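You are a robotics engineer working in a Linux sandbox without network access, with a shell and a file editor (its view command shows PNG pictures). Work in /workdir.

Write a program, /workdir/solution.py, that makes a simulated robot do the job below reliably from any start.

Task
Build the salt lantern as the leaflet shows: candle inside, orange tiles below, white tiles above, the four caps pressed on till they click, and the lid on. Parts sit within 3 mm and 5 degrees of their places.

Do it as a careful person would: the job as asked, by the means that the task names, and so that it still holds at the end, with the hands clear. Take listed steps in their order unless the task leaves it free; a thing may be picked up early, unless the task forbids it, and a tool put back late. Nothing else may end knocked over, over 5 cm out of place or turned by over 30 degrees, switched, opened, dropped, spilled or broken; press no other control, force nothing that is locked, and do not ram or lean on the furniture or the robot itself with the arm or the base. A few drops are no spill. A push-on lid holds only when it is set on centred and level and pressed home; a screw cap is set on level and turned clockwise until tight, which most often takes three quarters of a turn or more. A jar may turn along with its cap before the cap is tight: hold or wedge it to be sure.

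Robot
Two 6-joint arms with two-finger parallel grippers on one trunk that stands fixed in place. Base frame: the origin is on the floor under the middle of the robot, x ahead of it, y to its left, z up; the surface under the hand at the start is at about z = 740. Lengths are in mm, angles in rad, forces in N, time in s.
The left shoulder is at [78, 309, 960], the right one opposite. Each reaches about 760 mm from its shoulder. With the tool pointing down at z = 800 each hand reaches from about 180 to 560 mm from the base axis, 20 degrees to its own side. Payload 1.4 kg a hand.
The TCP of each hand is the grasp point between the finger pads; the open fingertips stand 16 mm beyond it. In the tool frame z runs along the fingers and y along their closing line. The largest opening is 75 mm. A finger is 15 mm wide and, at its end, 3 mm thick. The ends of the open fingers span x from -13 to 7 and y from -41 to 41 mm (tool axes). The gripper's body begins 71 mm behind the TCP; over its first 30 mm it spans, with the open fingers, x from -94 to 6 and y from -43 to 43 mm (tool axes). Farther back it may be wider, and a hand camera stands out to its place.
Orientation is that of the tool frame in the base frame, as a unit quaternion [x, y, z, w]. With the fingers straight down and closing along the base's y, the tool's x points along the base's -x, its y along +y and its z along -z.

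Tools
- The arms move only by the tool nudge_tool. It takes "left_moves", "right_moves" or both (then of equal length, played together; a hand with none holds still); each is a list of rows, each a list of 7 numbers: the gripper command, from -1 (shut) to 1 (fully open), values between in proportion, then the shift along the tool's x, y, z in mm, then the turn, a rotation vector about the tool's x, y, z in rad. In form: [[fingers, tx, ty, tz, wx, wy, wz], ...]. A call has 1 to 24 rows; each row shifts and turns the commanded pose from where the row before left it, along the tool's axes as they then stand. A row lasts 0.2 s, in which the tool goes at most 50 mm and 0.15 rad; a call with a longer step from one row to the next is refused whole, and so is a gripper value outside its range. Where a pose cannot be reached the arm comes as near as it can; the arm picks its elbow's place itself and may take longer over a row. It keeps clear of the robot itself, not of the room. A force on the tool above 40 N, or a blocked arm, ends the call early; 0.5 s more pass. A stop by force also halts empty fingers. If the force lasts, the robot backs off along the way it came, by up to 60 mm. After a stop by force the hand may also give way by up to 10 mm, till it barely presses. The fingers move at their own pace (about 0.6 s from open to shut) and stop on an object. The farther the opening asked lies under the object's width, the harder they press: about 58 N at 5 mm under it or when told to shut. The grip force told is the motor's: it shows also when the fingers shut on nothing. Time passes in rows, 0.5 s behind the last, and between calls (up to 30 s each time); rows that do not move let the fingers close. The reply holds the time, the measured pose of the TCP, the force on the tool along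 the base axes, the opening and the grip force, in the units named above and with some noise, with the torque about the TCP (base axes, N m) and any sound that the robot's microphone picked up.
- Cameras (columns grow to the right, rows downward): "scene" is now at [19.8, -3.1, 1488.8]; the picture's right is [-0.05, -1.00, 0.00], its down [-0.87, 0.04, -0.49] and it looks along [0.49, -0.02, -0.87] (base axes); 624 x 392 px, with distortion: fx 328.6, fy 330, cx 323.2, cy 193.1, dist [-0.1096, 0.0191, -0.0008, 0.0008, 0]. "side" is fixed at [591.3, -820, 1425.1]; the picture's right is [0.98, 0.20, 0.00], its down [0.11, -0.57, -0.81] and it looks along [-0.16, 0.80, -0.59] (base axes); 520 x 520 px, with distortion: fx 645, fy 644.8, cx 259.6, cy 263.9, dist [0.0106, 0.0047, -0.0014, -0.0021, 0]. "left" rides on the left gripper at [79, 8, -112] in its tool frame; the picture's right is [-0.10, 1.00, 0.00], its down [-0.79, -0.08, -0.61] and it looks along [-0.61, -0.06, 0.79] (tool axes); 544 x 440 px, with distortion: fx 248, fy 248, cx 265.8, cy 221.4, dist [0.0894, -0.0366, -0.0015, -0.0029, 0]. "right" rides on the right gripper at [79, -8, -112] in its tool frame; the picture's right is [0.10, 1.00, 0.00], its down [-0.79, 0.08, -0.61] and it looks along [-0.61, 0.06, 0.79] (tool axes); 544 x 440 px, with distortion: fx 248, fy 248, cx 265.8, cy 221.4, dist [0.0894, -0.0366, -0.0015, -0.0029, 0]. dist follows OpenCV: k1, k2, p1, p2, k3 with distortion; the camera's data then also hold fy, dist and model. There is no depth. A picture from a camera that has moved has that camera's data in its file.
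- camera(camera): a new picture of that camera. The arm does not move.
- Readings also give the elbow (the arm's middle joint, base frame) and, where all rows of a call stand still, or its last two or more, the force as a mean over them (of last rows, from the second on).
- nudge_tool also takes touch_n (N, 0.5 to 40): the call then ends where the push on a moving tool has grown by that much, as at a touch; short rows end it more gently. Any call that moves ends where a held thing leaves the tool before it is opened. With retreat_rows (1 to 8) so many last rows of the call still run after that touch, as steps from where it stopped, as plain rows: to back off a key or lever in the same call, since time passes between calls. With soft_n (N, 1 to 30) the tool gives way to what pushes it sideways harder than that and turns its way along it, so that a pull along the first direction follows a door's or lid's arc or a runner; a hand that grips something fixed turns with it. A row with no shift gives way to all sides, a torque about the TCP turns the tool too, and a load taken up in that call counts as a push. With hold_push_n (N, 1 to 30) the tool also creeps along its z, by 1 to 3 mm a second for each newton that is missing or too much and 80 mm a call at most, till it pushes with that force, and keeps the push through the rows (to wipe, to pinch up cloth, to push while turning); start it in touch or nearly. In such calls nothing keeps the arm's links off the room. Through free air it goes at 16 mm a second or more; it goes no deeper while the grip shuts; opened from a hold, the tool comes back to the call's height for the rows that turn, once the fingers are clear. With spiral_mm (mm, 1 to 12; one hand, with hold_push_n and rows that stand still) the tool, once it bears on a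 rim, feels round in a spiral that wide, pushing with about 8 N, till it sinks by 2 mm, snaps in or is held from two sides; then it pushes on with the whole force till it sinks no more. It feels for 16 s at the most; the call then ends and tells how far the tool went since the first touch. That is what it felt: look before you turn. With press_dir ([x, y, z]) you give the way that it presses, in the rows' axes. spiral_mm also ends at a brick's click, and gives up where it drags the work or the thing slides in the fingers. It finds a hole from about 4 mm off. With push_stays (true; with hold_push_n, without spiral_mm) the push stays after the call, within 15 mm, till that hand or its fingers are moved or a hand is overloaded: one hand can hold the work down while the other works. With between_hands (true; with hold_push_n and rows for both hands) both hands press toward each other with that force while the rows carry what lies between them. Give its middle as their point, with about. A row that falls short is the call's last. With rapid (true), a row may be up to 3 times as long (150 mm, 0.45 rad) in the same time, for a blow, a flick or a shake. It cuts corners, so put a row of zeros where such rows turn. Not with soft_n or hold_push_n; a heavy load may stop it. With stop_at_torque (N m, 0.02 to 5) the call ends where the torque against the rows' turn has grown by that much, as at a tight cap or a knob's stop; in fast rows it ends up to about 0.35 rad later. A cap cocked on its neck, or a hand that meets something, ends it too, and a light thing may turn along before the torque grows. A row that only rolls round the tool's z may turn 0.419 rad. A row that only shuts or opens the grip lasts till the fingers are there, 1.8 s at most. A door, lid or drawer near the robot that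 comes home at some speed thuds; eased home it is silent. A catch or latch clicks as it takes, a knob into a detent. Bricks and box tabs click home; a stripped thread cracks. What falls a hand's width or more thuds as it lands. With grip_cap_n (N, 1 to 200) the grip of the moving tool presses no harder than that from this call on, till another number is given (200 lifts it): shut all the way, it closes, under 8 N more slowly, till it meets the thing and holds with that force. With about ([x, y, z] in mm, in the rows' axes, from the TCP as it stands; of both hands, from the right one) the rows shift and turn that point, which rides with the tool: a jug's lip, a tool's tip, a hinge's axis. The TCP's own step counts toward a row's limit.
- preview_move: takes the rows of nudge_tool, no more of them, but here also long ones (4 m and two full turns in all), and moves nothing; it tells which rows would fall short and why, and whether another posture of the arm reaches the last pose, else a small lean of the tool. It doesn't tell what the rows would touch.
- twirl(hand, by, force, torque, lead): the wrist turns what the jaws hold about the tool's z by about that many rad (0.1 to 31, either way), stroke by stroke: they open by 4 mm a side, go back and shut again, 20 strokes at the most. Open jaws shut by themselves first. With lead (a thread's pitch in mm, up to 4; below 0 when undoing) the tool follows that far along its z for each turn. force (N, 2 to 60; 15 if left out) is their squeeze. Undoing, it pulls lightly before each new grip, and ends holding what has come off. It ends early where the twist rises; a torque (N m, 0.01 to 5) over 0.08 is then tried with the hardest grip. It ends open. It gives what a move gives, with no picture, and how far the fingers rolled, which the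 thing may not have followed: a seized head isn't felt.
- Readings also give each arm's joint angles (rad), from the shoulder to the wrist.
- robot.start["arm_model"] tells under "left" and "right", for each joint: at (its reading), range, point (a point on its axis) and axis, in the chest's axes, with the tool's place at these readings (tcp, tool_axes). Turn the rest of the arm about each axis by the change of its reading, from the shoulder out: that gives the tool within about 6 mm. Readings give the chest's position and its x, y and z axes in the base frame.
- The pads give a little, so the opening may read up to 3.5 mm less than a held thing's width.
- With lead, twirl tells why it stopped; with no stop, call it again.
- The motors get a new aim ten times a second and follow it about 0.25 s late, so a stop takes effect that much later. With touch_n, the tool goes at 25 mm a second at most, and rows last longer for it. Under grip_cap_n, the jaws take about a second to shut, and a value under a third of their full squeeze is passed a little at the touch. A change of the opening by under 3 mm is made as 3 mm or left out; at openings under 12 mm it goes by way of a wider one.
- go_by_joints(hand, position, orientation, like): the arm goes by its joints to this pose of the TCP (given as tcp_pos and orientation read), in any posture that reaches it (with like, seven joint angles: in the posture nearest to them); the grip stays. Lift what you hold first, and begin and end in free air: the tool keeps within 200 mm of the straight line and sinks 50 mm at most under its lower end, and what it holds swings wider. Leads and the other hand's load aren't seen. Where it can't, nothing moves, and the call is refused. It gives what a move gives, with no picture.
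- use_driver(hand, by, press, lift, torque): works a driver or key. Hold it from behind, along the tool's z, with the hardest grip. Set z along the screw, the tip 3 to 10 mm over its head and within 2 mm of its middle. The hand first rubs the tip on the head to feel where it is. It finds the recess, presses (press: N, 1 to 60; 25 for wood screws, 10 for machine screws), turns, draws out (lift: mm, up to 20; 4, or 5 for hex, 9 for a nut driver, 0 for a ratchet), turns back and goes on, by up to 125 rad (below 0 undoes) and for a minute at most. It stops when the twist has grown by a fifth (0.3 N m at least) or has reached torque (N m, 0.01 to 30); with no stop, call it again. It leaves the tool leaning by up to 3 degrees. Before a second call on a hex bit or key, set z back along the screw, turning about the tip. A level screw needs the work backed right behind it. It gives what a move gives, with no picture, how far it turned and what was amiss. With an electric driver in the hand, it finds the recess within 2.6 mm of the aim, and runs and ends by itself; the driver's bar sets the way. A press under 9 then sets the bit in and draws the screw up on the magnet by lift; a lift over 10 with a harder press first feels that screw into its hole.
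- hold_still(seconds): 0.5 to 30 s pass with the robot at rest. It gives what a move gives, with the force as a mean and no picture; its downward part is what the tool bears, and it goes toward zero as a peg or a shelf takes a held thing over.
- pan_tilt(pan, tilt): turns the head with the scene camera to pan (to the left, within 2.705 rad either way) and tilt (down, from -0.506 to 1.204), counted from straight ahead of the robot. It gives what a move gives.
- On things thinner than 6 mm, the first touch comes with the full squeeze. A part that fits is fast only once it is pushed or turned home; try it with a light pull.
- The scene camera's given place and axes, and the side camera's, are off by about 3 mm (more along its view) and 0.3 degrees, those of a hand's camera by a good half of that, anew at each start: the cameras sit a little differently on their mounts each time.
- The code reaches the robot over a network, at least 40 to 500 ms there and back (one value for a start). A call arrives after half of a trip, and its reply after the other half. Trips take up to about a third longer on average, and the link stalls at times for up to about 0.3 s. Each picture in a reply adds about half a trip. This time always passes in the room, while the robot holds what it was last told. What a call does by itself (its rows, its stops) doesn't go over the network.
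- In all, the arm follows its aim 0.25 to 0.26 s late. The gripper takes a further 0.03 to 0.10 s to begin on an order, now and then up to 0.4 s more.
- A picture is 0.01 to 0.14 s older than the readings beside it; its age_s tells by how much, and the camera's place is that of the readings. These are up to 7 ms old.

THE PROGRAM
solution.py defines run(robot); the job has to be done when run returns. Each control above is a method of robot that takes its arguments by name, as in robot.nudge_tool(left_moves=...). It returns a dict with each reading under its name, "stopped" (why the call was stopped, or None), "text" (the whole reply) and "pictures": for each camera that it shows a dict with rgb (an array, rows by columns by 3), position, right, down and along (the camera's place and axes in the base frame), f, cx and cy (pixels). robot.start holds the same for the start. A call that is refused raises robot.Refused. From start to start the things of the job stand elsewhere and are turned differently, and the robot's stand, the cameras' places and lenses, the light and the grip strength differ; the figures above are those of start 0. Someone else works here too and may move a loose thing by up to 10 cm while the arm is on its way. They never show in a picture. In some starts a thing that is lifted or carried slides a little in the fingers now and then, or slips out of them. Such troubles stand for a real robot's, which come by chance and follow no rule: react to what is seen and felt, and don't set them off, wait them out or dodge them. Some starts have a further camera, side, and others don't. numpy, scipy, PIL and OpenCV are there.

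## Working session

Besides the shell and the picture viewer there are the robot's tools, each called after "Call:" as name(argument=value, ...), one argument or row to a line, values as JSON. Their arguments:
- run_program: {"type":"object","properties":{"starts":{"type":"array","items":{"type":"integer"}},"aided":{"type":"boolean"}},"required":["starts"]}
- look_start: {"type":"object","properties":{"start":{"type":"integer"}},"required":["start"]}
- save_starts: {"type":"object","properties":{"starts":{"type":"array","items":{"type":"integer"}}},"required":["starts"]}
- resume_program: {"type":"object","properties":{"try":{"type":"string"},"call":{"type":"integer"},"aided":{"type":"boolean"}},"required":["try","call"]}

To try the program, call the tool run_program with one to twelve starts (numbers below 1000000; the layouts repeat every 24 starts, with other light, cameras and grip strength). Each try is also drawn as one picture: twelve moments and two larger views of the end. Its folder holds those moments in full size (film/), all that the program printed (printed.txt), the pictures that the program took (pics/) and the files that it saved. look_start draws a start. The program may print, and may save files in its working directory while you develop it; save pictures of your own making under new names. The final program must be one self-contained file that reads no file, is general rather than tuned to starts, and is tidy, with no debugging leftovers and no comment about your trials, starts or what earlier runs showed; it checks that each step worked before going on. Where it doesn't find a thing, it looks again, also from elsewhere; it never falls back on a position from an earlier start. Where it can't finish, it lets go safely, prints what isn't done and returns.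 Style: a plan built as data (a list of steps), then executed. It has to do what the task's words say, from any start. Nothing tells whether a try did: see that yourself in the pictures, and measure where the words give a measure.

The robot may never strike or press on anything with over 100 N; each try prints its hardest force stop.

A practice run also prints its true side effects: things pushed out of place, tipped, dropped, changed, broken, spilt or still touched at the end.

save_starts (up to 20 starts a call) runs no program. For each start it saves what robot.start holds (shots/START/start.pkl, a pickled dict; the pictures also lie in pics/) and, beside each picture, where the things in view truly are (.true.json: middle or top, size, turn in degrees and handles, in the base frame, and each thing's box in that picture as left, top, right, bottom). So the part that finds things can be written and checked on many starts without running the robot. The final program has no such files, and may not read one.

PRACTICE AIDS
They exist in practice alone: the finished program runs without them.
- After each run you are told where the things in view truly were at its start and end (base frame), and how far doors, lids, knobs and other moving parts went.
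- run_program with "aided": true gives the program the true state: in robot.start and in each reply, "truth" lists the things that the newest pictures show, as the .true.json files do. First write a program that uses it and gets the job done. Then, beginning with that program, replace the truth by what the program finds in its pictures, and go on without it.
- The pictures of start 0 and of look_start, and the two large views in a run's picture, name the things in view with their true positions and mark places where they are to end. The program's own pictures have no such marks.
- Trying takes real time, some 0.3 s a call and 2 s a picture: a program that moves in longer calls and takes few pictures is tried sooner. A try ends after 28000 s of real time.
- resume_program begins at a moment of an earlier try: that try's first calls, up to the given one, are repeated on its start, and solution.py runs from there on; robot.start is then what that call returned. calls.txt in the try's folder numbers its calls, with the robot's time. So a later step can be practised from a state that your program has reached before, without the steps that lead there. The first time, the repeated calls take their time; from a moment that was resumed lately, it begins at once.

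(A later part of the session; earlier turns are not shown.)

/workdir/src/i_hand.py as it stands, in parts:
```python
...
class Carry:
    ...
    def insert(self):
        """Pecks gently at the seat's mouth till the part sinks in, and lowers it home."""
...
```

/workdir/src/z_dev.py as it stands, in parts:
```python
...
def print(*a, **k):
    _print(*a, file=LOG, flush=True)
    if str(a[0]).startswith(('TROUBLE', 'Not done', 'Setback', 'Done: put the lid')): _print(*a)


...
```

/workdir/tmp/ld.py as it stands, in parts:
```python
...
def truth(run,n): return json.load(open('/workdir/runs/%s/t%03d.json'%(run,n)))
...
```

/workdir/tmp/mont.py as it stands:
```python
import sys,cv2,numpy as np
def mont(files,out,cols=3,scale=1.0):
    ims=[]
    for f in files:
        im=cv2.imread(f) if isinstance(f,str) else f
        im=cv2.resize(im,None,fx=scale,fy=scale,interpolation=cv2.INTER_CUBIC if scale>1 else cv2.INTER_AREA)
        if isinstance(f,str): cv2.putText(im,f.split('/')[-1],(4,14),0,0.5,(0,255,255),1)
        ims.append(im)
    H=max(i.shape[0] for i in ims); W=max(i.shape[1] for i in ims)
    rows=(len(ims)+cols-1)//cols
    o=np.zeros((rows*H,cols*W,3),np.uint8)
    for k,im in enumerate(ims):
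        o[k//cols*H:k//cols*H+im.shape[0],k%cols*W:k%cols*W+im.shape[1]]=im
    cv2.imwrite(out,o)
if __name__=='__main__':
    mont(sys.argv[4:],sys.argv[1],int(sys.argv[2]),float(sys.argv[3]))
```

```bash
cd /workdir && cat src/j_run.py src/z_dev.py; cat tmp/t18.py; cat tmp/summ.py
```

```text
# ---------------------------------------------------------------- the plan

@dataclass(eq=False)
class Step:
    """Parts of one kind go into their seats, which are given in the base's axes."""
    task: str
    kind: str
    seats: list
    play: np.ndarray            # how loosely a part sits there
    guides: tuple = (None, (), 0)   # the kind of part that guides it in, at which of its points, and at how many
    push: float = 0.0           # the most that it is pressed home with, in N
    click: bool = False


def four_seats(x, y, z):
    return [turn(Z, quarter * np.pi / 2) @ shift(x, y, z) for quarter in range(4)]


GROOVES = ("post", ((8.4, 0, POST_LENGTH), (0, 8.4, POST_LENGTH)), 2)
PINS = ("post", ((-2, -2, PIN_TOP),))
TILE_PLAY = spread(0.6, 0.6, 0.1, 0.7, 0.1, 0.6)
PLAN = [
    Step("set the candle into the base", "candle", [shift(z=RECESS_FLOOR)], spread(0.5, 0.5, 0.5, 0.3, 0.3, 1), push=23),
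    Step("stand the posts in their sockets", "post", four_seats(-SOCKET, -SOCKET, SOCKET_FLOOR),
         spread(0.45, 0.45, 0.1, 0.15, 0.15, 1.5), push=6),
    Step("slide the orange tiles in", "orange tile", four_seats(0, SOCKET, BASE_TOP), TILE_PLAY, GROOVES),
    Step("slide the white tiles in", "white tile", four_seats(0, SOCKET, BASE_TOP + TILE_HEIGHT), TILE_PLAY, GROOVES),
    Step("lay the frame on the pins", "frame", [shift(z=FRAME_SEAT)], spread(0.8, 0.8, 0.1, 0.1, 0.1, 0.8), PINS + (4,)),
    Step("press the caps on", "cap", four_seats(PIN, PIN, FRAME_TOP), spread(0.8, 0.8, 0.2, 0.3, 0.3, 1), PINS + (1,),
         push=37, click=True),
    Step("put the lid on", "lid", [shift(z=FRAME_TOP - PLUG_HEIGHT)], spread(0.9, 0.9, 0.1, 0.1, 0.1, 1.2),
         ("frame", ((30, 0, FRAME_HEIGHT), (-30, 0, FRAME_HEIGHT)), 2), push=11),
]
PLAY = {step.kind: step.play for step in PLAN}


def built_in(world, kind):
    return [thing for thing in world.of_kind(kind) if thing.seat is not None]


def empty_seats(world, step):
    return [seat for seat in step.seats
            if all(np.linalg.norm((seat - thing.seat)[:3, 3]) > 1 for thing in built_in(world, step.kind))]


def true_seat(world, step, seat):
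    """Where a seat is in the room, given where the parts that guide into it really stand."""
    base, (kind, points, count) = world.base_pose(), step.guides
    if not kind:
        return base @ seat
    pairs = [(apply(inverse(seat) @ thing.seat, point), apply(inverse(base @ seat) @ world.pose(thing), point))
             for thing in built_in(world, kind) for point in points]
    pairs.sort(key=lambda pair: np.linalg.norm(pair[0][:2]))
    meant, found = (np.array(side)[:, :2] @ (1, 1j) for side in zip(*pairs[:count]))
    offset = (found - meant).mean()
    return base @ seat @ spot(offset.real, offset.imag, 0, np.angle(np.vdot(meant, found - found.mean())) * (count > 1))


def reseat(world):
    """Forgets where within their play the built-in parts stood, since a touch may have moved them."""
    for thing in world.things:
        if thing.seat is not None:
            world.put(thing, thing.seat, PLAY[thing.kind], world.of_kind("base")[0])


def loose(world, kind):
    return [thing for thing in world.of_kind(kind) if thing.seat is None]


def gather(rig, step):
    """Makes sure that a part is known for each empty seat of a step."""
    while len(rig.world.of_kind(step.kind)) < len(step.seats):
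        seek(rig, step.kind, [] if step.push else empty_seats(rig.world, step))


def set_aside(rig, move):
    with Carry(rig, move, lambda: move.target) as carry:
        carry.take()
        carry.lay()


def build_in(rig, step, move):
    """Takes a part to its seat, and sees that it sits there."""
    world = rig.world
    with Carry(rig, move, lambda: true_seat(world, step, move.target)) as carry:
        carry.take()
        carry.insert()
        if step.push:
            carry.press(step.push, step.click)
        carry.release()
    move.thing.seat, move.thing.astray = move.target, False
    reseat(world)
    if not sits(world, rig.look(move.side, but=[move.thing]), move.thing):
        look_closer(rig, move.thing)


def sits(world, view, thing):
    """Whether a picture shows a part in its seat."""
    moved = world.fit_moved(view, thing, spread(1, 1, 3, 1, 1, 1), jumps=[shift(z=up) for up in (0, 7, 14, 24)], doubt=3)
    return moved is not None and mismatch(thing.kind, world.pose(thing), world.base_pose() @ thing.seat) < 3


def look_closer(rig, thing):
    """Settles from several sides whether a part is in its seat."""
    point = apply(rig.world.base_pose() @ thing.seat, thing.shape.centre)
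    rig.world.lose(thing)
    found = examine(rig, thing.kind, point, [thing.seat])
    if not found or found.seat is None:
        raise Trouble(f"the {thing.kind} doesn't sit in its place")


def advance(rig, step):
    """Makes one move toward the end of a step; a part that lies astray goes first."""
    gather(rig, step)
    parts, seats, base = loose(rig.world, step.kind), empty_seats(rig.world, step), rig.world.base_pose()
    for first in ([part for part in parts if part.astray], parts):
        move = first and direct_move(rig, parts, seats, base, first)
        if move:
            return build_in(rig, step, move)
        for part in first:
            move = detour(rig, part, base @ np.array(seats))
            if move:
                return set_aside(rig, move)
    if parts:
        rig.world.lose(parts[0])
        raise Trouble(f"no {step.kind} can be taken where it is")


def make_way(rig):
    """Moves aside the caps and the lid, where the lantern would stand in the way of taking them."""
    world = rig.world
    for step in PLAN:
        gather(rig, step)
    lantern = [Obstacle(world.base_pose(), np.array([box(65, 65, 0, FRAME_TOP + 17)]))]
    built_by_then = [thing for step in PLAN[:-2] for thing in world.of_kind(step.kind)]
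    for step in PLAN[-2:]:
        for thing in loose(world, step.kind):
            later = rig.standing(without=built_by_then + loose(world, step.kind)) + lantern
            if rate_grasps(rig, step.kind, world.pose(thing), later)[0].min() > 12:
                move = detour(rig, thing, world.base_pose() @ np.array(step.seats), lantern)
                if move:
                    set_aside(rig, move)


def persist(rig, action, *arguments, tries=6):
    """Does something, and begins it anew, a little differently each time, if it goes wrong."""
    for attempt in range(tries):
        rig.unease = 2.0 * attempt
        try:
            return action(rig, *arguments)
        except (Trouble, rig.robot.Refused) as trouble:
            print(f"Setback: {trouble}.")
    raise Trouble("too many setbacks in a row")


def carry_out(rig, step):
    for _ in range(len(step.seats) + 12):
        if not empty_seats(rig.world, step):
            return
        persist(rig, advance, step)
    raise Trouble("too many moves")


def run(robot):
    rig, to_do = Rig(robot), list(PLAN)
    try:
        persist(rig, survey, tries=2)
        persist(rig, make_way, tries=3)
        while to_do:
            carry_out(rig, to_do[0])
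            print(f"Done: {to_do.pop(0).task}.")
    except Trouble as trouble:
        print(f"Not done ({trouble}): {'; '.join(step.task for step in to_do)}.")
    for side in SIDES:
        with contextlib.suppress(Trouble):
            persist(rig, Rig.park, side, tries=2)


# ================================================================ DEV ONLY
import pickle, time, os, traceback, sys
np.set_printoptions(precision=2, suppress=True, linewidth=220)
DEV = SimpleNamespace(calls=0, n=0, log=[], truth=None, t0=time.time())


def dev_draw(w, v, label=''):
    im = np.ascontiguousarray((255 * (v.rgb[..., ::-1] / 255.) ** .75).astype(np.uint8))
    if w.things:
        s = w.samples(v, w.things)
        if len(s.owner):
            o, c = v.nearest_edges(s.pixels, s.normals, 2)
            for u, a, b, sh in zip(s.pixels, o, c, s.sharp):
                x, y = np.round(u).astype(int)
                im[y, x] = (255, 255, 0) if not sh else (0, 255, 0) if abs(a) < .8 and b > .15 else (0, 0, 255)
    cv2.putText(im, label, (4, 14), 0, 0.5, (0, 255, 255), 1)
    return im


class DevRobot:
    def __init__(s, robot):
        s.r, s.start, s.Refused = robot, robot.start, robot.Refused

    def __getattr__(s, name):
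        def call(**kw):
            dev_flush()
            r = getattr(s.r, name)(**kw)
            DEV.calls += 1
            if name == 'camera':
                DEV.truth = r.get('truth'); dev_truth()
            ex = [l for l in r['text'].split('\n') if not l.startswith(('left_', 'right_', 'chest', 'head', 'clock', 'taken', 'truth')) and 'joints allow' not in l]
            if ex or r['stopped']:
                print('   !!', r['stopped'], ex)
            return r
        return call


DEV.known = []
def dev_truth():
    ts = DEV.truth['things'] if isinstance(DEV.truth, dict) else DEV.truth or []
    json.dump(ts, open('t%03d.json' % DEV.n, 'w'))


import json
LOG = open('log.txt', 'w') if os.path.basename(os.path.dirname(os.getcwd())) == 'runs' else sys.stdout
_print = print
def print(*a, **k):
    _print(*a, file=LOG, flush=True)
    if str(a[0]).startswith(('TROUBLE', 'Not done', 'Setback', 'Done: put the lid')): _print(*a)


def dev_flush():
    if getattr(DEV, 'view', None):
        (w, v, n), DEV.view = DEV.view, None
        cv2.imwrite('v%03d_%s.jpg' % (n, v.name), dev_draw(w, v, '%d call %d' % (n, DEV.calls)), [1, 92])


_picture = Rig.picture
def picture(self, name, fingers=False):
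    DEV.n += 1
    dev_flush(); state = dev_dumps((self.world, self.room))
    v = _picture(self, name, fingers)
    open('w%03d_%03d_%s.pkl' % (DEV.n, DEV.calls, name), 'wb').write(state)
    DEV.view = self.world, v, DEV.n
    return v
Rig.picture = picture

_look = Rig.look
def look(self, name, but=(), fingers=False):
    w = self.world
    t0 = w.tool(name) if name in SIDES else None
    v = _look(self, name, but, fingers)
    e = w.tool(name)[:3, 3] - t0[:3, 3] if name in SIDES else ''
    print('    v%d' % DEV.n, name, 'ok' if v.placed else 'UNPLACED', e, ' '.join('%s%.2f' % (t.kind[:3], t.fit) for t in w.things if t.seen > 15 and t.fit < .6))
    return v
Rig.look = look


def dev_save(rig, name, extra=None):
    state = {k: v for k, v in rig.__dict__.items() if k != 'robot'}
    open(name, 'wb').write(dev_dumps((state, extra, DEV.calls, DEV.n)))


class DevPickler(pickle.Pickler):
    def reducer_override(self, obj):
        if isinstance(obj, Shape):
            for k, v in SHAPES.items():
                if v is obj: return eval, ('__import__("builtins").DEVNS["SHAPES"]["%s"]' % k,)
        if isinstance(obj, type) and obj.__name__ in globals() and globals()[obj.__name__] is obj and obj.__module__ not in ('types',) and not obj.__module__.startswith(('numpy', 'scipy')):
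            return eval, ('__import__("builtins").DEVNS["%s"]' % obj.__name__,)
        return NotImplemented


def dev_dumps(x):
    import io
    f = io.BytesIO(); DevPickler(f).dump(x); return f.getvalue()

import builtins
builtins.DEVNS = globals()


def fm(v):
    return '[' + ' '.join('%.1f' % a for a in np.r_[v[:3], np.array(v[3:]) / DEG]) + ']'


def dev_wrap(owner, name, after=None, before=None):
    old = getattr(owner, name) if not isinstance(owner, dict) else owner[name]
    def new(*a, **k):
        pre = before(*a, **k) if before else None
        r = old(*a, **k)
        if after: after(r, pre, *a, **k)
        return r
    owner.__setitem__(name, new) if isinstance(owner, dict) else setattr(owner, name, new)

def _fm(r, pre, w, view, thing, *a, **k):
    d = to_vector(inverse(pre) @ w.local(thing))
    tr = [t for t in (DEV.truth['things'] if isinstance(DEV.truth, dict) else DEV.truth or []) if thing.kind.split()[-1] in t['name']]
    c = apply(w.pose(thing), thing.shape.centre); tt = ''
    if tr:
        t = min(tr, key=lambda t: np.linalg.norm(t['centre'] - c))
        if np.linalg.norm(t['centre'] - c) < 40: tt = 'TRUE %s tilt %s/%.1f' % (fm(t['centre'] - c), t['tilt'], lean_of(w.pose(thing)) / DEG)
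    st = DEV.trials[0]
    if r is not False and st: tt += ' was %.1f:%.1f' % (st.ayes, st.noes)
    print('      %s%s %s fit %.2f/%d (%s) d%s' % (thing.kind, '(held)' if thing.hand else '', {None: 'LOST', False: 'steady', True: 'MOVED'}[r], thing.fit, thing.seen, DEV.votes, fm(d)), tt)
dev_wrap(World, 'fit_moved', _fm, lambda w, view, thing, *a, **k: (setattr(DEV, 'trials', []), w.local(thing))[1])
DEV.trials = []
dev_wrap(World, 'trial_fit', lambda r, *a: DEV.trials.append(r) if len(DEV.trials) < 3 else 0)

dev_wrap(World, 'note_fit', lambda r, pre, w, t: setattr(DEV, 'votes', '%.1f:%.1f s%.1f' % (t.ayes, t.noes, t.surprise)))
def _creep(r, pre, rig, side, pose, rows, force=(0, 0, 0), calm=True):
    t = rig.world.tool(side); f = getattr(DEV, 'carry', None)
    print('    c%d creep err' % DEV.calls, fm(t[:3, 3] - pose[:3, 3]), 'miss ' + fm(to_vector(inverse(f.aim()) @ f.world.pose(f.thing))) if f and f.thing.hand and f.thing in f.world.things else '', 'F', fm(rig.reply[side + '_ft_force']), force if any(force) else '')
dev_wrap(Rig, 'creep', _creep)
dev_wrap(Rig, 'grip', lambda r, pre, rig, side, o, *a: print('    c%d grip %d -> %.1f, tool moved' % (DEV.calls, o, r), fm(rig.world.tool(side)[:3, 3] - pre)), lambda rig, side, *a: rig.world.tool(side)[:3, 3])
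def _carry(r, pre, c, rig, move, aim):
    DEV.carry = c; DEV.moves += 1; DEV.armed = None
    if DEV.drops.get(c.thing.kind) and not getattr(c.thing, 'astray', 0) and np.linalg.norm((aim() - rig.world.base_pose())[:2, 3]) < 80:
        DEV.armed = DEV.drops[c.thing.kind].pop(0)
    f = lambda T: '%.0f head %.0f' % (np.arctan2(-T[2, 0], -T[2, 2]) / DEG, np.arctan2(-T[0, 1], T[1, 1]) / DEG)
    P = rig.world.pose(c.thing)
    print('== take', c.thing.kind, fm(apply(P, c.thing.shape.centre)), move.side, 'tilt', f(P @ move.grasp), 'w%d cost %.1f' % (move.grip.width, move.cost), 'pinch', fm(apply(move.grasp, move.grip.pad)),
          '->', fm(apply(aim(), c.thing.shape.centre)), 'tilt', f(aim() @ move.grasp), 'move', DEV.moves, 't=%.0f' % rig.reply['clock'])
dev_wrap(Carry, '__init__', _carry)
DEV.moves = 0
def DEBUG(*a): pass
def _save(rig, step):
    dev_flush(); dev_save(rig, 's%03d.pkl' % DEV.calls); print('## state at call', DEV.calls, step.kind)
    if DEV.moves >= DEV.cfg.get('parts', 99): raise KeyboardInterrupt
dev_wrap(globals(), 'advance', None, _save)
dev_wrap(Carry, 'give_up', None, lambda c: print('   give_up at call', DEV.calls, sys.exc_info()[1]))
dev_wrap(globals(), 'look_closer', None, lambda rig, t: print('   LOOK CLOSER', t.kind, 'call', DEV.calls))
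dev_wrap(Clue, 'suspects', lambda r, pre, c: print('   suspects v%d' % DEV.n, c.kind, [fm(p) for p in r]))
def dev_true(kind, c):
    tr = [t for t in (DEV.truth['things'] if isinstance(DEV.truth, dict) else DEV.truth or []) if kind.split()[-1] in t['name']]
    if not tr: return ''
    t = min(tr, key=lambda t: np.linalg.norm(t['centre'] - c))
    return 'TRUE %s %s tilt %s yaw %s' % (t['name'][:6], fm(t['centre'] - c), t['tilt'], t['yaw'])
def _examined(r, pre, rig, kind, point, seats):
    print('   EXAMINE', kind, fm(point), 'v%d..%d' % (pre + 1, DEV.n), 'seats', len(seats), '->', r and '%s lean %.0f yaw %.0f %s %s' % (
        fm(apply(rig.world.pose(r), r.shape.centre)), lean_of(rig.world.pose(r)) / DEG, yaw_of(rig.world.pose(r)) / DEG,
        'SEATED' if r.seat is not None else '', dev_true(kind, apply(rig.world.pose(r), r.shape.centre))))
dev_wrap(globals(), 'examine', _examined, lambda *a: DEV.n)

_Rig = Rig.__init__
def _init(self, robot):
    DEV.rig = self; _Rig(self, DevRobot(robot))
Rig.__init__ = _init

# deliberate drops, to practise the recovery: cfg['drops'][start] = {move number: [phase, fraction]}
_sweep = Rig.sweep
def sweep(self, side, waypoints, *a):
    d = 0, getattr(DEV, 'armed', None)
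    if d[1] is not None and self.world.held(side):
        DEV.armed = None
        pts = [self.commanded(side)] + list(waypoints)
        L = np.r_[0, np.cumsum([np.linalg.norm(tool_pose(side, p)[:3, 3] - tool_pose(side, q)[:3, 3]) for p, q in zip(pts, pts[1:])])]
        k = int(np.searchsorted(L, d[1] * L[-1])); k = min(max(k, 1), len(pts) - 1)
        mid = pts[k - 1] + (pts[k] - pts[k - 1]) * (d[1] * L[-1] - L[k - 1]) / (L[k] - L[k - 1])
        _sweep(self, side, pts[1:k] + [mid], *a)
        print('   DROP at', fm(self.world.tool(side)[:3, 3]))
        self.grip(side, self.world.arms[side].width + 20, 3); self.grip(side, 0, 3)
        raise Trouble('dropped on purpose')
    _sweep(self, side, waypoints, *a)
Rig.sweep = sweep

_run = run
def run(robot):
    DEV.cfg = json.load(open('/workdir/tmp/dev.json'))
    DEV.drops = dict(DEV.cfg.get('drops', {}).get(os.getcwd().split('start')[-1].split('_')[0], {}))
    try: _run(robot)
    except KeyboardInterrupt: pass
    except Exception: print(traceback.format_exc()); print('TROUBLE end', traceback.format_exc().splitlines()[-1])
    try:
        dev_save(DEV.rig, 'x%03d.pkl' % DEV.calls)
        if DEV.cfg.get('parts', 99) < 99:
            for h in SIDES: DEV.rig.park(h)
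        DEV.rig.picture('scene')
    except Exception: print(traceback.format_exc())
    dev_flush()
from cl import *
import re,sys
from multiprocessing import Pool
def case(a,verbose=False,show=None):
    run,kind,point,n0,n1,ns=a;t0=time.time()
    cl=[clue(run,n,kind) for n in range(n0,n1+1)];w=copy.deepcopy(cl[-1].world)
    step=[s for s in PLAN if s.kind==kind][0];seats=empty_seats(w,step) if ns else []
    if ns==1: seats=[min(seats,key=lambda s:np.linalg.norm(apply(w.base_pose()@s,SHAPES[kind].centre)-point))]
    out=[]
    sol.DEBUG=lambda pose,sg,seat,sup,ay,no,m:out.append('      %s z%s x%s %s sup %.0f %.1f:%.1f m %.1f'%(apply(pose,SHAPES[kind].centre),pose[:3,2],pose[:3,0],'seat' if seat is not None else 'table' if sg[2]<1 else '',sup,ay,no,m))
    t=identify(w,cl,kind,point,seats)
    res='None'
    if t:
        c=apply(w.pose(t),t.shape.centre);tr=[x for n in range(n0,n1+1) for x in truth(run,n)]
        # gauge from the nearest known thing
        offs=[(np.linalg.norm(apply(w.pose(k),k.shape.centre)-c),min((np.array(x['centre'])-apply(w.pose(k),k.shape.centre) for x in tr),key=np.linalg.norm)) for k in w.things if k is not t and k.kind in HANDLING]
        off=[o for d,o in sorted(offs,key=lambda p:p[0]) if np.linalg.norm(o)<18][0]
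        m=[x for x in tr if all(k in x['name'] for k in kind.split())]
        x=min(m,key=lambda x:np.linalg.norm(x['centre']-c)) if m else None
        res='%s lean %.0f yaw %.0f %s'%(c,lean_of(w.pose(t))/DEG,yaw_of(w.pose(t))/DEG,'SEATED' if t.seat is not None else '')+(' err %s tilt %s yaw %s'%(x['centre']-c-off,x['tilt'],x['yaw']) if x else '')
    if show:
        ims=[]
        for c in cl:
            if t: tt=c.world.add(kind,w.pose(t),ANYHOW/100)
            else: tt=c.world.add('cap',shift(*point),ANYHOW)
            ims.append(crop(c.world,c.view,tt,2,105));p=c.view.project(apply(inverse(c.camera)@c.world.pose(tt),tt.shape.centre))
            ims.append(cv2.resize(cv2.getRectSubPix(pair(c)[:,544:].copy(),(210,147),tuple(map(float,p))),(420,294)))
        cv2.imwrite(show,np.vstack([np.hstack(ims[::2]),np.hstack(ims[1::2])]))
    return '%s %s v%d %s -> %s %.0fs'%(run,kind,n0,point,res,time.time()-t0)+('\n'+'\n'.join(out) if verbose else '')
def cases(pat):
    for f in sorted(glob.glob('runs/'+pat+'/log.txt')):
        for m in re.finditer(r'EXAMINE (.*?) \[(.*?)\] v(\d+)\.\.(\d+) seats (\d)',open(f).read()):
            p=np.array(m[2].split(),float)
            if p[0]>222 and abs(p[1])<540: yield f.split('/')[1],m[1],p,int(m[3]),int(m[4]),int(m[5])
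if __name__=='__main__':
    cs=list(cases(sys.argv[1]))
    if len(sys.argv)>2:
        print(case([c for c in cs if c[3]==int(sys.argv[2])][0],True,'tmp/o.png'))
    else:
        for r in Pool(2).imap(case,cs): print(r,flush=True)
import sys,re
for d in sys.argv[1:]:
    import os
    f=d+'/log.txt' if os.path.exists(d+'/log.txt') else d+'/printed.txt'
    out=[];cur=None
    for l in open(f):
        if l.startswith('== take'):
            m=re.match(r'== take (.*?) \[.*?\] (\w+) tilt (\S+)',l);cur=[m[1].replace(' tile','')[:4]+':'+m[2][0]+m[3],0,''];out.append(cur)
        elif cur and '-1.5)' in l: cur[1]+=1
        elif cur and 'MOVED' in l:
            v=[float(x) for x in re.search(r' d\[(.*?)\]',l)[1].split()]
            big=max(map(abs,v[:3]))>3 or max(map(abs,v[3:]))>4
            cur[2]+=('M' if big else 'm') if 'held' in l else ('N' if big else 'n')
        elif cur and 'LOST' in l: cur[2]+='L'
        elif cur and 'TROUBLE' in l: cur[2]+='<'+l.strip()[8:50]+'>'
    print(d.split('/')[-1],' '.join('%s/%d%s'%tuple(c) for c in out))
```

```bash
cd /workdir && ls runs | tail -12; cat tmp/cl.py; cat tmp/ld.py; OMP_NUM_THREADS=1 python3 tmp/t18.py '017_start1' 79; grep -n -B14 -A3 'LOOK CLOSER' runs/017_start1/log.txt | head -80
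```

```text
015_start3
015_start5
015_start6
015_start7
015_start8
015_start9
016_start11
016_start2
017_start0
017_start1
017_start4
017_start5
from ld import *
import functools
def asrig(w,room,pal):
    if isinstance(room,list): room={o.owner:o for o in room}
    r=Rig.__new__(Rig);r.world=w;r.room=room;r.palette=pal;r.unease=0;return r
@functools.cache
def palette(run):
    pal=Palette();room=loadview(run,3)[1]
    for n in range(1,8):
        _,_,cam,j=loadview(run,n);w=loadview(run,max(n,2))[0];v=w.view(cam,j);w.blank_robot(v)
        if n>1: w.fit(v,w.things)
        pal.study(asrig(w,room,pal),v)
    return pal
def clue(run,n,kind,forget=None):
    w,room,cam,j=loadview(run,n);v=w.view(cam,j);w.blank_robot(v)
    if forget: forget(w)
    w.fit(v,[t for t in w.things if not t.hand])
    return Clue(asrig(w,room,palette(run)),v,kind)
def pair(c):
    im=(255*(c.view.rgb[...,::-1]/255.)**.75).astype(np.uint8);e=c.evidence
    ev=np.dstack([(-e).clip(0)*110,e.clip(0)*255,e.clip(0)*255]).astype(np.uint8)
    return cv2.resize(np.hstack([im,ev]),(1088,440 if im.shape[1]==544 else 342))
from lib import *
from PIL import Image
def loadview(run,n):
    f=glob.glob('/workdir/runs/%s/w%03d_*.pkl'%(run,n))[0];cam=f[:-4].split('_')[-1]
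    w,room=pickle.load(open(f,'rb'))
    ps=sorted([p for p in glob.glob('/workdir/runs/%s/pics/*.png'%run) if not p.split('/')[-1].startswith('000')],key=lambda p:int(p.split('/')[-1].split('_')[0]))
    p=ps[n-1];assert cam in p,(p,cam)
    j=json.load(open(p[:-4]+'.json'));j['rgb']=np.array(Image.open(p).convert('RGB'))
    return w,room,cam,j
def mkview(run,n):
    w,room,cam,j=loadview(run,n);v=w.view(cam,j);w.blank_robot(v);return w,v
def truth(run,n): return json.load(open('/workdir/runs/%s/t%03d.json'%(run,n)))
def crop(w,v,t,sc,half=70,ov=True):
    c=v.project(apply(inverse(w.camera(v))@w.pose(t),t.shape.centre))*sc
    im=draw(w,v,sc) if ov else cv2.resize((255*(v.rgb[...,::-1]/255.)**.75).astype(np.uint8),None,fx=sc,fy=sc,interpolation=cv2.INTER_CUBIC)
    return cv2.getRectSubPix(im,(int(2*half*sc),int(1.4*half*sc)),tuple(map(float,c)))
017_start1 orange tile v79 [522.5 -54.3 793. ] -> [522.89 -57.37 801.53] lean 3 yaw 89  err [-0.93  3.19 -7.72] tilt 0 yaw 90.0 9s
      [521.11 -48.48 818.84] z[ 0.06  0.   -1.  ] x[0.01 1.   0.  ]  sup 1993 2.2:3.2 m -1.0
      [521.45 -58.9  819.04] z[ 0.03 -0.07 -1.  ] x[-0.06 -1.    0.07]  sup 1914 3.6:3.8 m -0.6
      [523.22 -42.75 808.54] z[-0.01  0.1   1.  ] x[-0.13 -0.99  0.09]  sup 1775 3.9:4.0 m -1.1
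      [523.25 -56.89 801.97] z[-0.07  0.04  1.  ] x[ 0.09  1.   -0.04]  sup 1777 5.9:1.6 m 3.3
      [521.21 -63.76 817.83] z[ 0.02 -0.04  1.  ] x[-0.04  1.    0.04]  sup 1746 4.2:3.8 m -0.7
      [520.92 -59.2  821.56] z[ 0.02 -0.72 -0.69] x[ 0.03 -0.69  0.72]  sup 1730 4.4:4.2 m -1.0
      [521.84 -54.21 826.34] z[0.01 1.   0.03] x[ 0.01  0.03 -1.  ]  sup 1723 3.6:5.4 m -3.0
      [523.92 -46.05 805.28] z[-0.08 -0.36  0.93] x[-0.08 -0.93 -0.36]  sup 1709 5.6:3.4 m 0.9
      [523.4  -43.97 804.78] z[0.02 0.74 0.67] x[-0.08 -0.67  0.74]  sup 1670 6.3:3.1 m 1.8
      [522.74 -56.12 804.17] z[-0.1  -0.67  0.73] x[-0.02 -0.74 -0.68]  sup 1653 5.3:4.5 m -0.8
      [521.76 -50.58 824.45] z[-0.  -0.1 -1. ] x[-0.09 -0.99  0.1 ]  sup 1641 2.5:3.8 m -2.8
      [521.36 -53.79 818.77] z[ 0.04 -1.   -0.07] x[-0.01 -0.07  1.  ]  sup 1615 2.8:6.3 m -5.1
302-    v76 right ok [-0.81 -0.53  1.37] pos0.50
303-      orange tile(held) steady fit 0.98/91 (4.0:0.1 s1.1) d[0.3 -0.0 0.1 -0.1 -0.3 0.0] TRUE [4.5 7.0 0.4] tilt 0/0.1
304-    c285 creep err [1.8 2.8 0.1] miss [-3.0 1.7 109.1 -0.0 0.2 0.1] F [-1.9 -0.6 -0.8] 
305-    v77 right ok [ 0.61 -1.1   0.69] pos0.59
306-      orange tile(held) steady fit 0.99/83 (3.7:0.0 s0.4) d[0.0 -0.0 -0.0 -0.0 -0.0 0.0] TRUE [4.5 6.2 0.2] tilt 0/0.2
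307-    c287 creep err [2.8 2.1 0.4] miss [-2.4 2.8 109.4 0.0 0.2 -0.1] F [-1.6 0.5 -0.1] 
308-    c288 creep err [2.5 1.5 0.1] miss [-1.8 2.9 109.1 0.4 0.3 0.1] F [-1.5 -0.5 -0.5] 
309-    c289 creep err [-1.4 2.7 -3.9] miss [-2.7 -1.9 105.1 -0.5 -0.1 -0.1] F [-4.5 -1.5 -2.1] 
310-    c290 creep err [-1.3 -1.8 -5.3] miss [2.6 -1.9 95.2 -0.7 -0.9 -0.0] F [-0.9 -0.1 -0.4] (0, 0, -1.5)
311-    c291 creep err [-0.9 1.0 1.7] miss [-0.9 -1.0 43.7 -0.1 -0.2 -0.2] F [-1.3 -0.2 -0.8] 
312-    c292 grip 22 -> 21.8, tool moved [-0.0 0.1 0.1]
313-    c293 creep err [0.4 1.2 -1.3]  F [2.1 1.3 0.5] 
314-    v78 right ok [-0.65  0.78 -0.15] 
315-      orange tile MOVED fit 1.00/17 (1.6:0.0 s1.6) d[0.0 -0.9 13.7 0.5 0.0 1.5] TRUE [4.6 6.3 -12.7] tilt 0/0.5
316:   LOOK CLOSER orange tile call 295
317-    v79 left ok [ 0.45 -0.02 -1.45] cap0.18
318-    v80 left ok [-0.65 -1.06 -0.41] pos0.59
319-    v81 right ok [ 0.52 -1.28  1.18] 
```

View /workdir/start0/pics/000_scene.png

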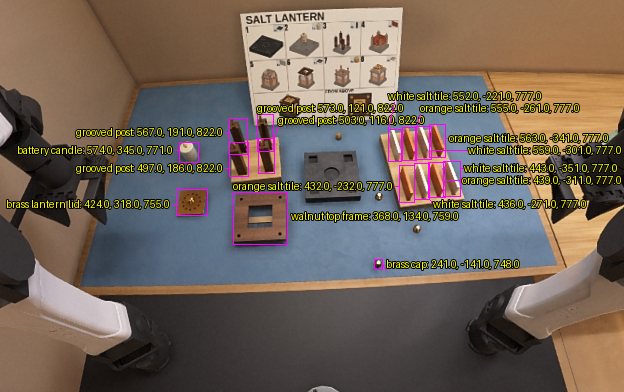

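View /workdir/tmp/o.png

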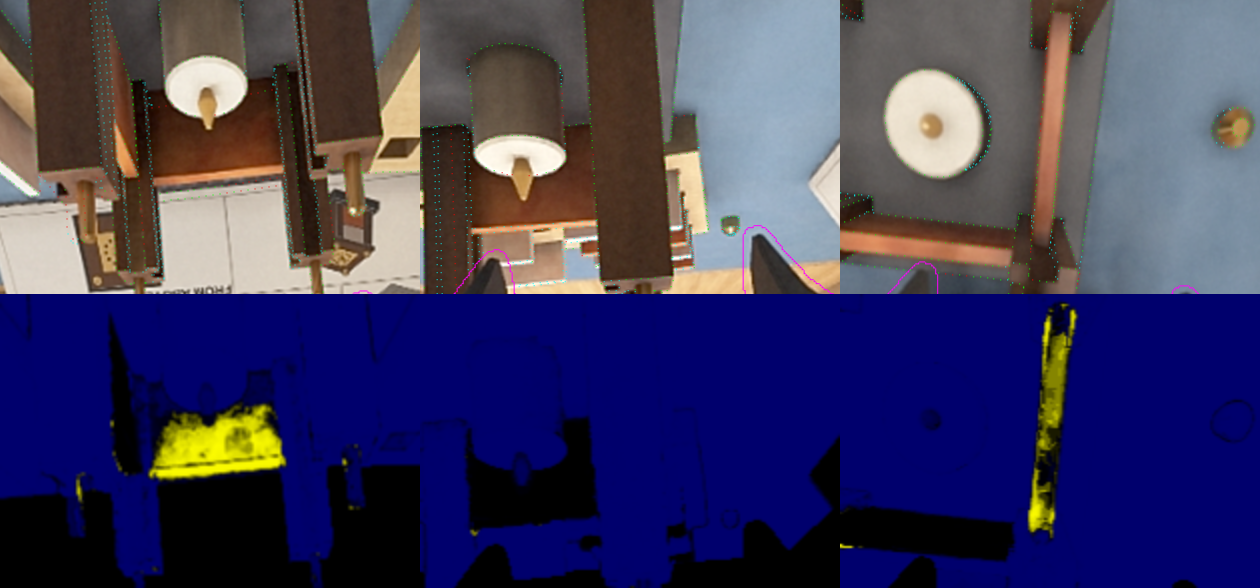

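```bash
cd /workdir && cat tmp/lib.py; OMP_NUM_THREADS=1 python3 - <<'E'
import sys; sys.path.insert(0,'tmp')
from cl import *
for n in (79,80,81):
    print(n,[ (t['name'],t['centre'],t['tilt'],t['yaw']) for t in truth('017_start1',n) if 'orange' in t['name'] and t['centre'][2]>785])
E
```

```text
import sys,pickle,time,json,glob
sys.path.insert(0,'/workdir/tmp')
import types
sol=types.ModuleType('sol');sys.modules['sol']=sol
exec(compile(''.join(open(f).read() for f in sorted(glob.glob('/workdir/src/[a-y]_*.py'))),'sol','exec'),sol.__dict__)
globals().update({k:v for k,v in sol.__dict__.items() if not k.startswith('__')})
from mont import mont
np.set_printoptions(precision=2,suppress=True,linewidth=190)
def rpose(r,h):
    T=shift(*r[h+'_tcp_pos']);T[:3,:3]=Rotation.from_quat(r[h+'_orientation']).as_matrix();return T
def sense(w,r):
    for h in SIDES: w.arms[h].q=joint_angles(h,rpose(r,h));w.arms[h].width=r[h+'_gripper_width']
def newworld(S):
    w=World();sense(w,S)
    for h in SIDES: w.arms[h].given_mount=inverse(rpose(S,h))@View(h,S['pictures'][h]).given
    return w
def draw(w,v,sc=1,label=''):
    im=cv2.resize((255*(v.rgb[...,::-1]/255.)**.75).astype(np.uint8),None,fx=sc,fy=sc,interpolation=cv2.INTER_CUBIC)
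    for c in cv2.findContours(cv2.resize(v.clear,None,fx=sc,fy=sc,interpolation=0),cv2.RETR_LIST,cv2.CHAIN_APPROX_NONE)[0]: cv2.polylines(im,[c],True,(255,0,255),1)
    if w.things:
        s=w.samples(v,w.things)
        if len(s.owner):
            o,c=v.nearest_edges(s.pixels,s.normals,2)
            for u,a,b,sh in zip(s.pixels,o,c,s.sharp):
                x,y=np.round((u+.5)*sc-.5).astype(int);im[y,x]=(255,255,0) if not sh else (0,255,0) if abs(a)<.8 and b>.15 else (0,0,255)
    cv2.putText(im,label,(4,14),0,0.5,(0,255,255),1)
    return im
sol.DEV=types.SimpleNamespace();import builtins;builtins.DEVNS=sol.__dict__
def loadrig(f):
    st,extra,calls,n=pickle.load(open(f,'rb'));r=Rig.__new__(Rig);r.__dict__.update(st);return r,extra
79 [('orange salt tile', [526.0, -48.0, 794.0], 0, 90.0), ('orange salt tile', [479.0, -94.0, 793.0], 0, 0.0)]
80 [('orange salt tile', [526.0, -48.0, 794.0], 0, 90.0), ('orange salt tile', [479.0, -94.0, 793.0], 0, 0.0)]
81 [('orange salt tile', [526.0, -48.0, 794.0], 0, 90.0), ('orange salt tile', [479.0, -94.0, 793.0], 0, 0.0)]
```

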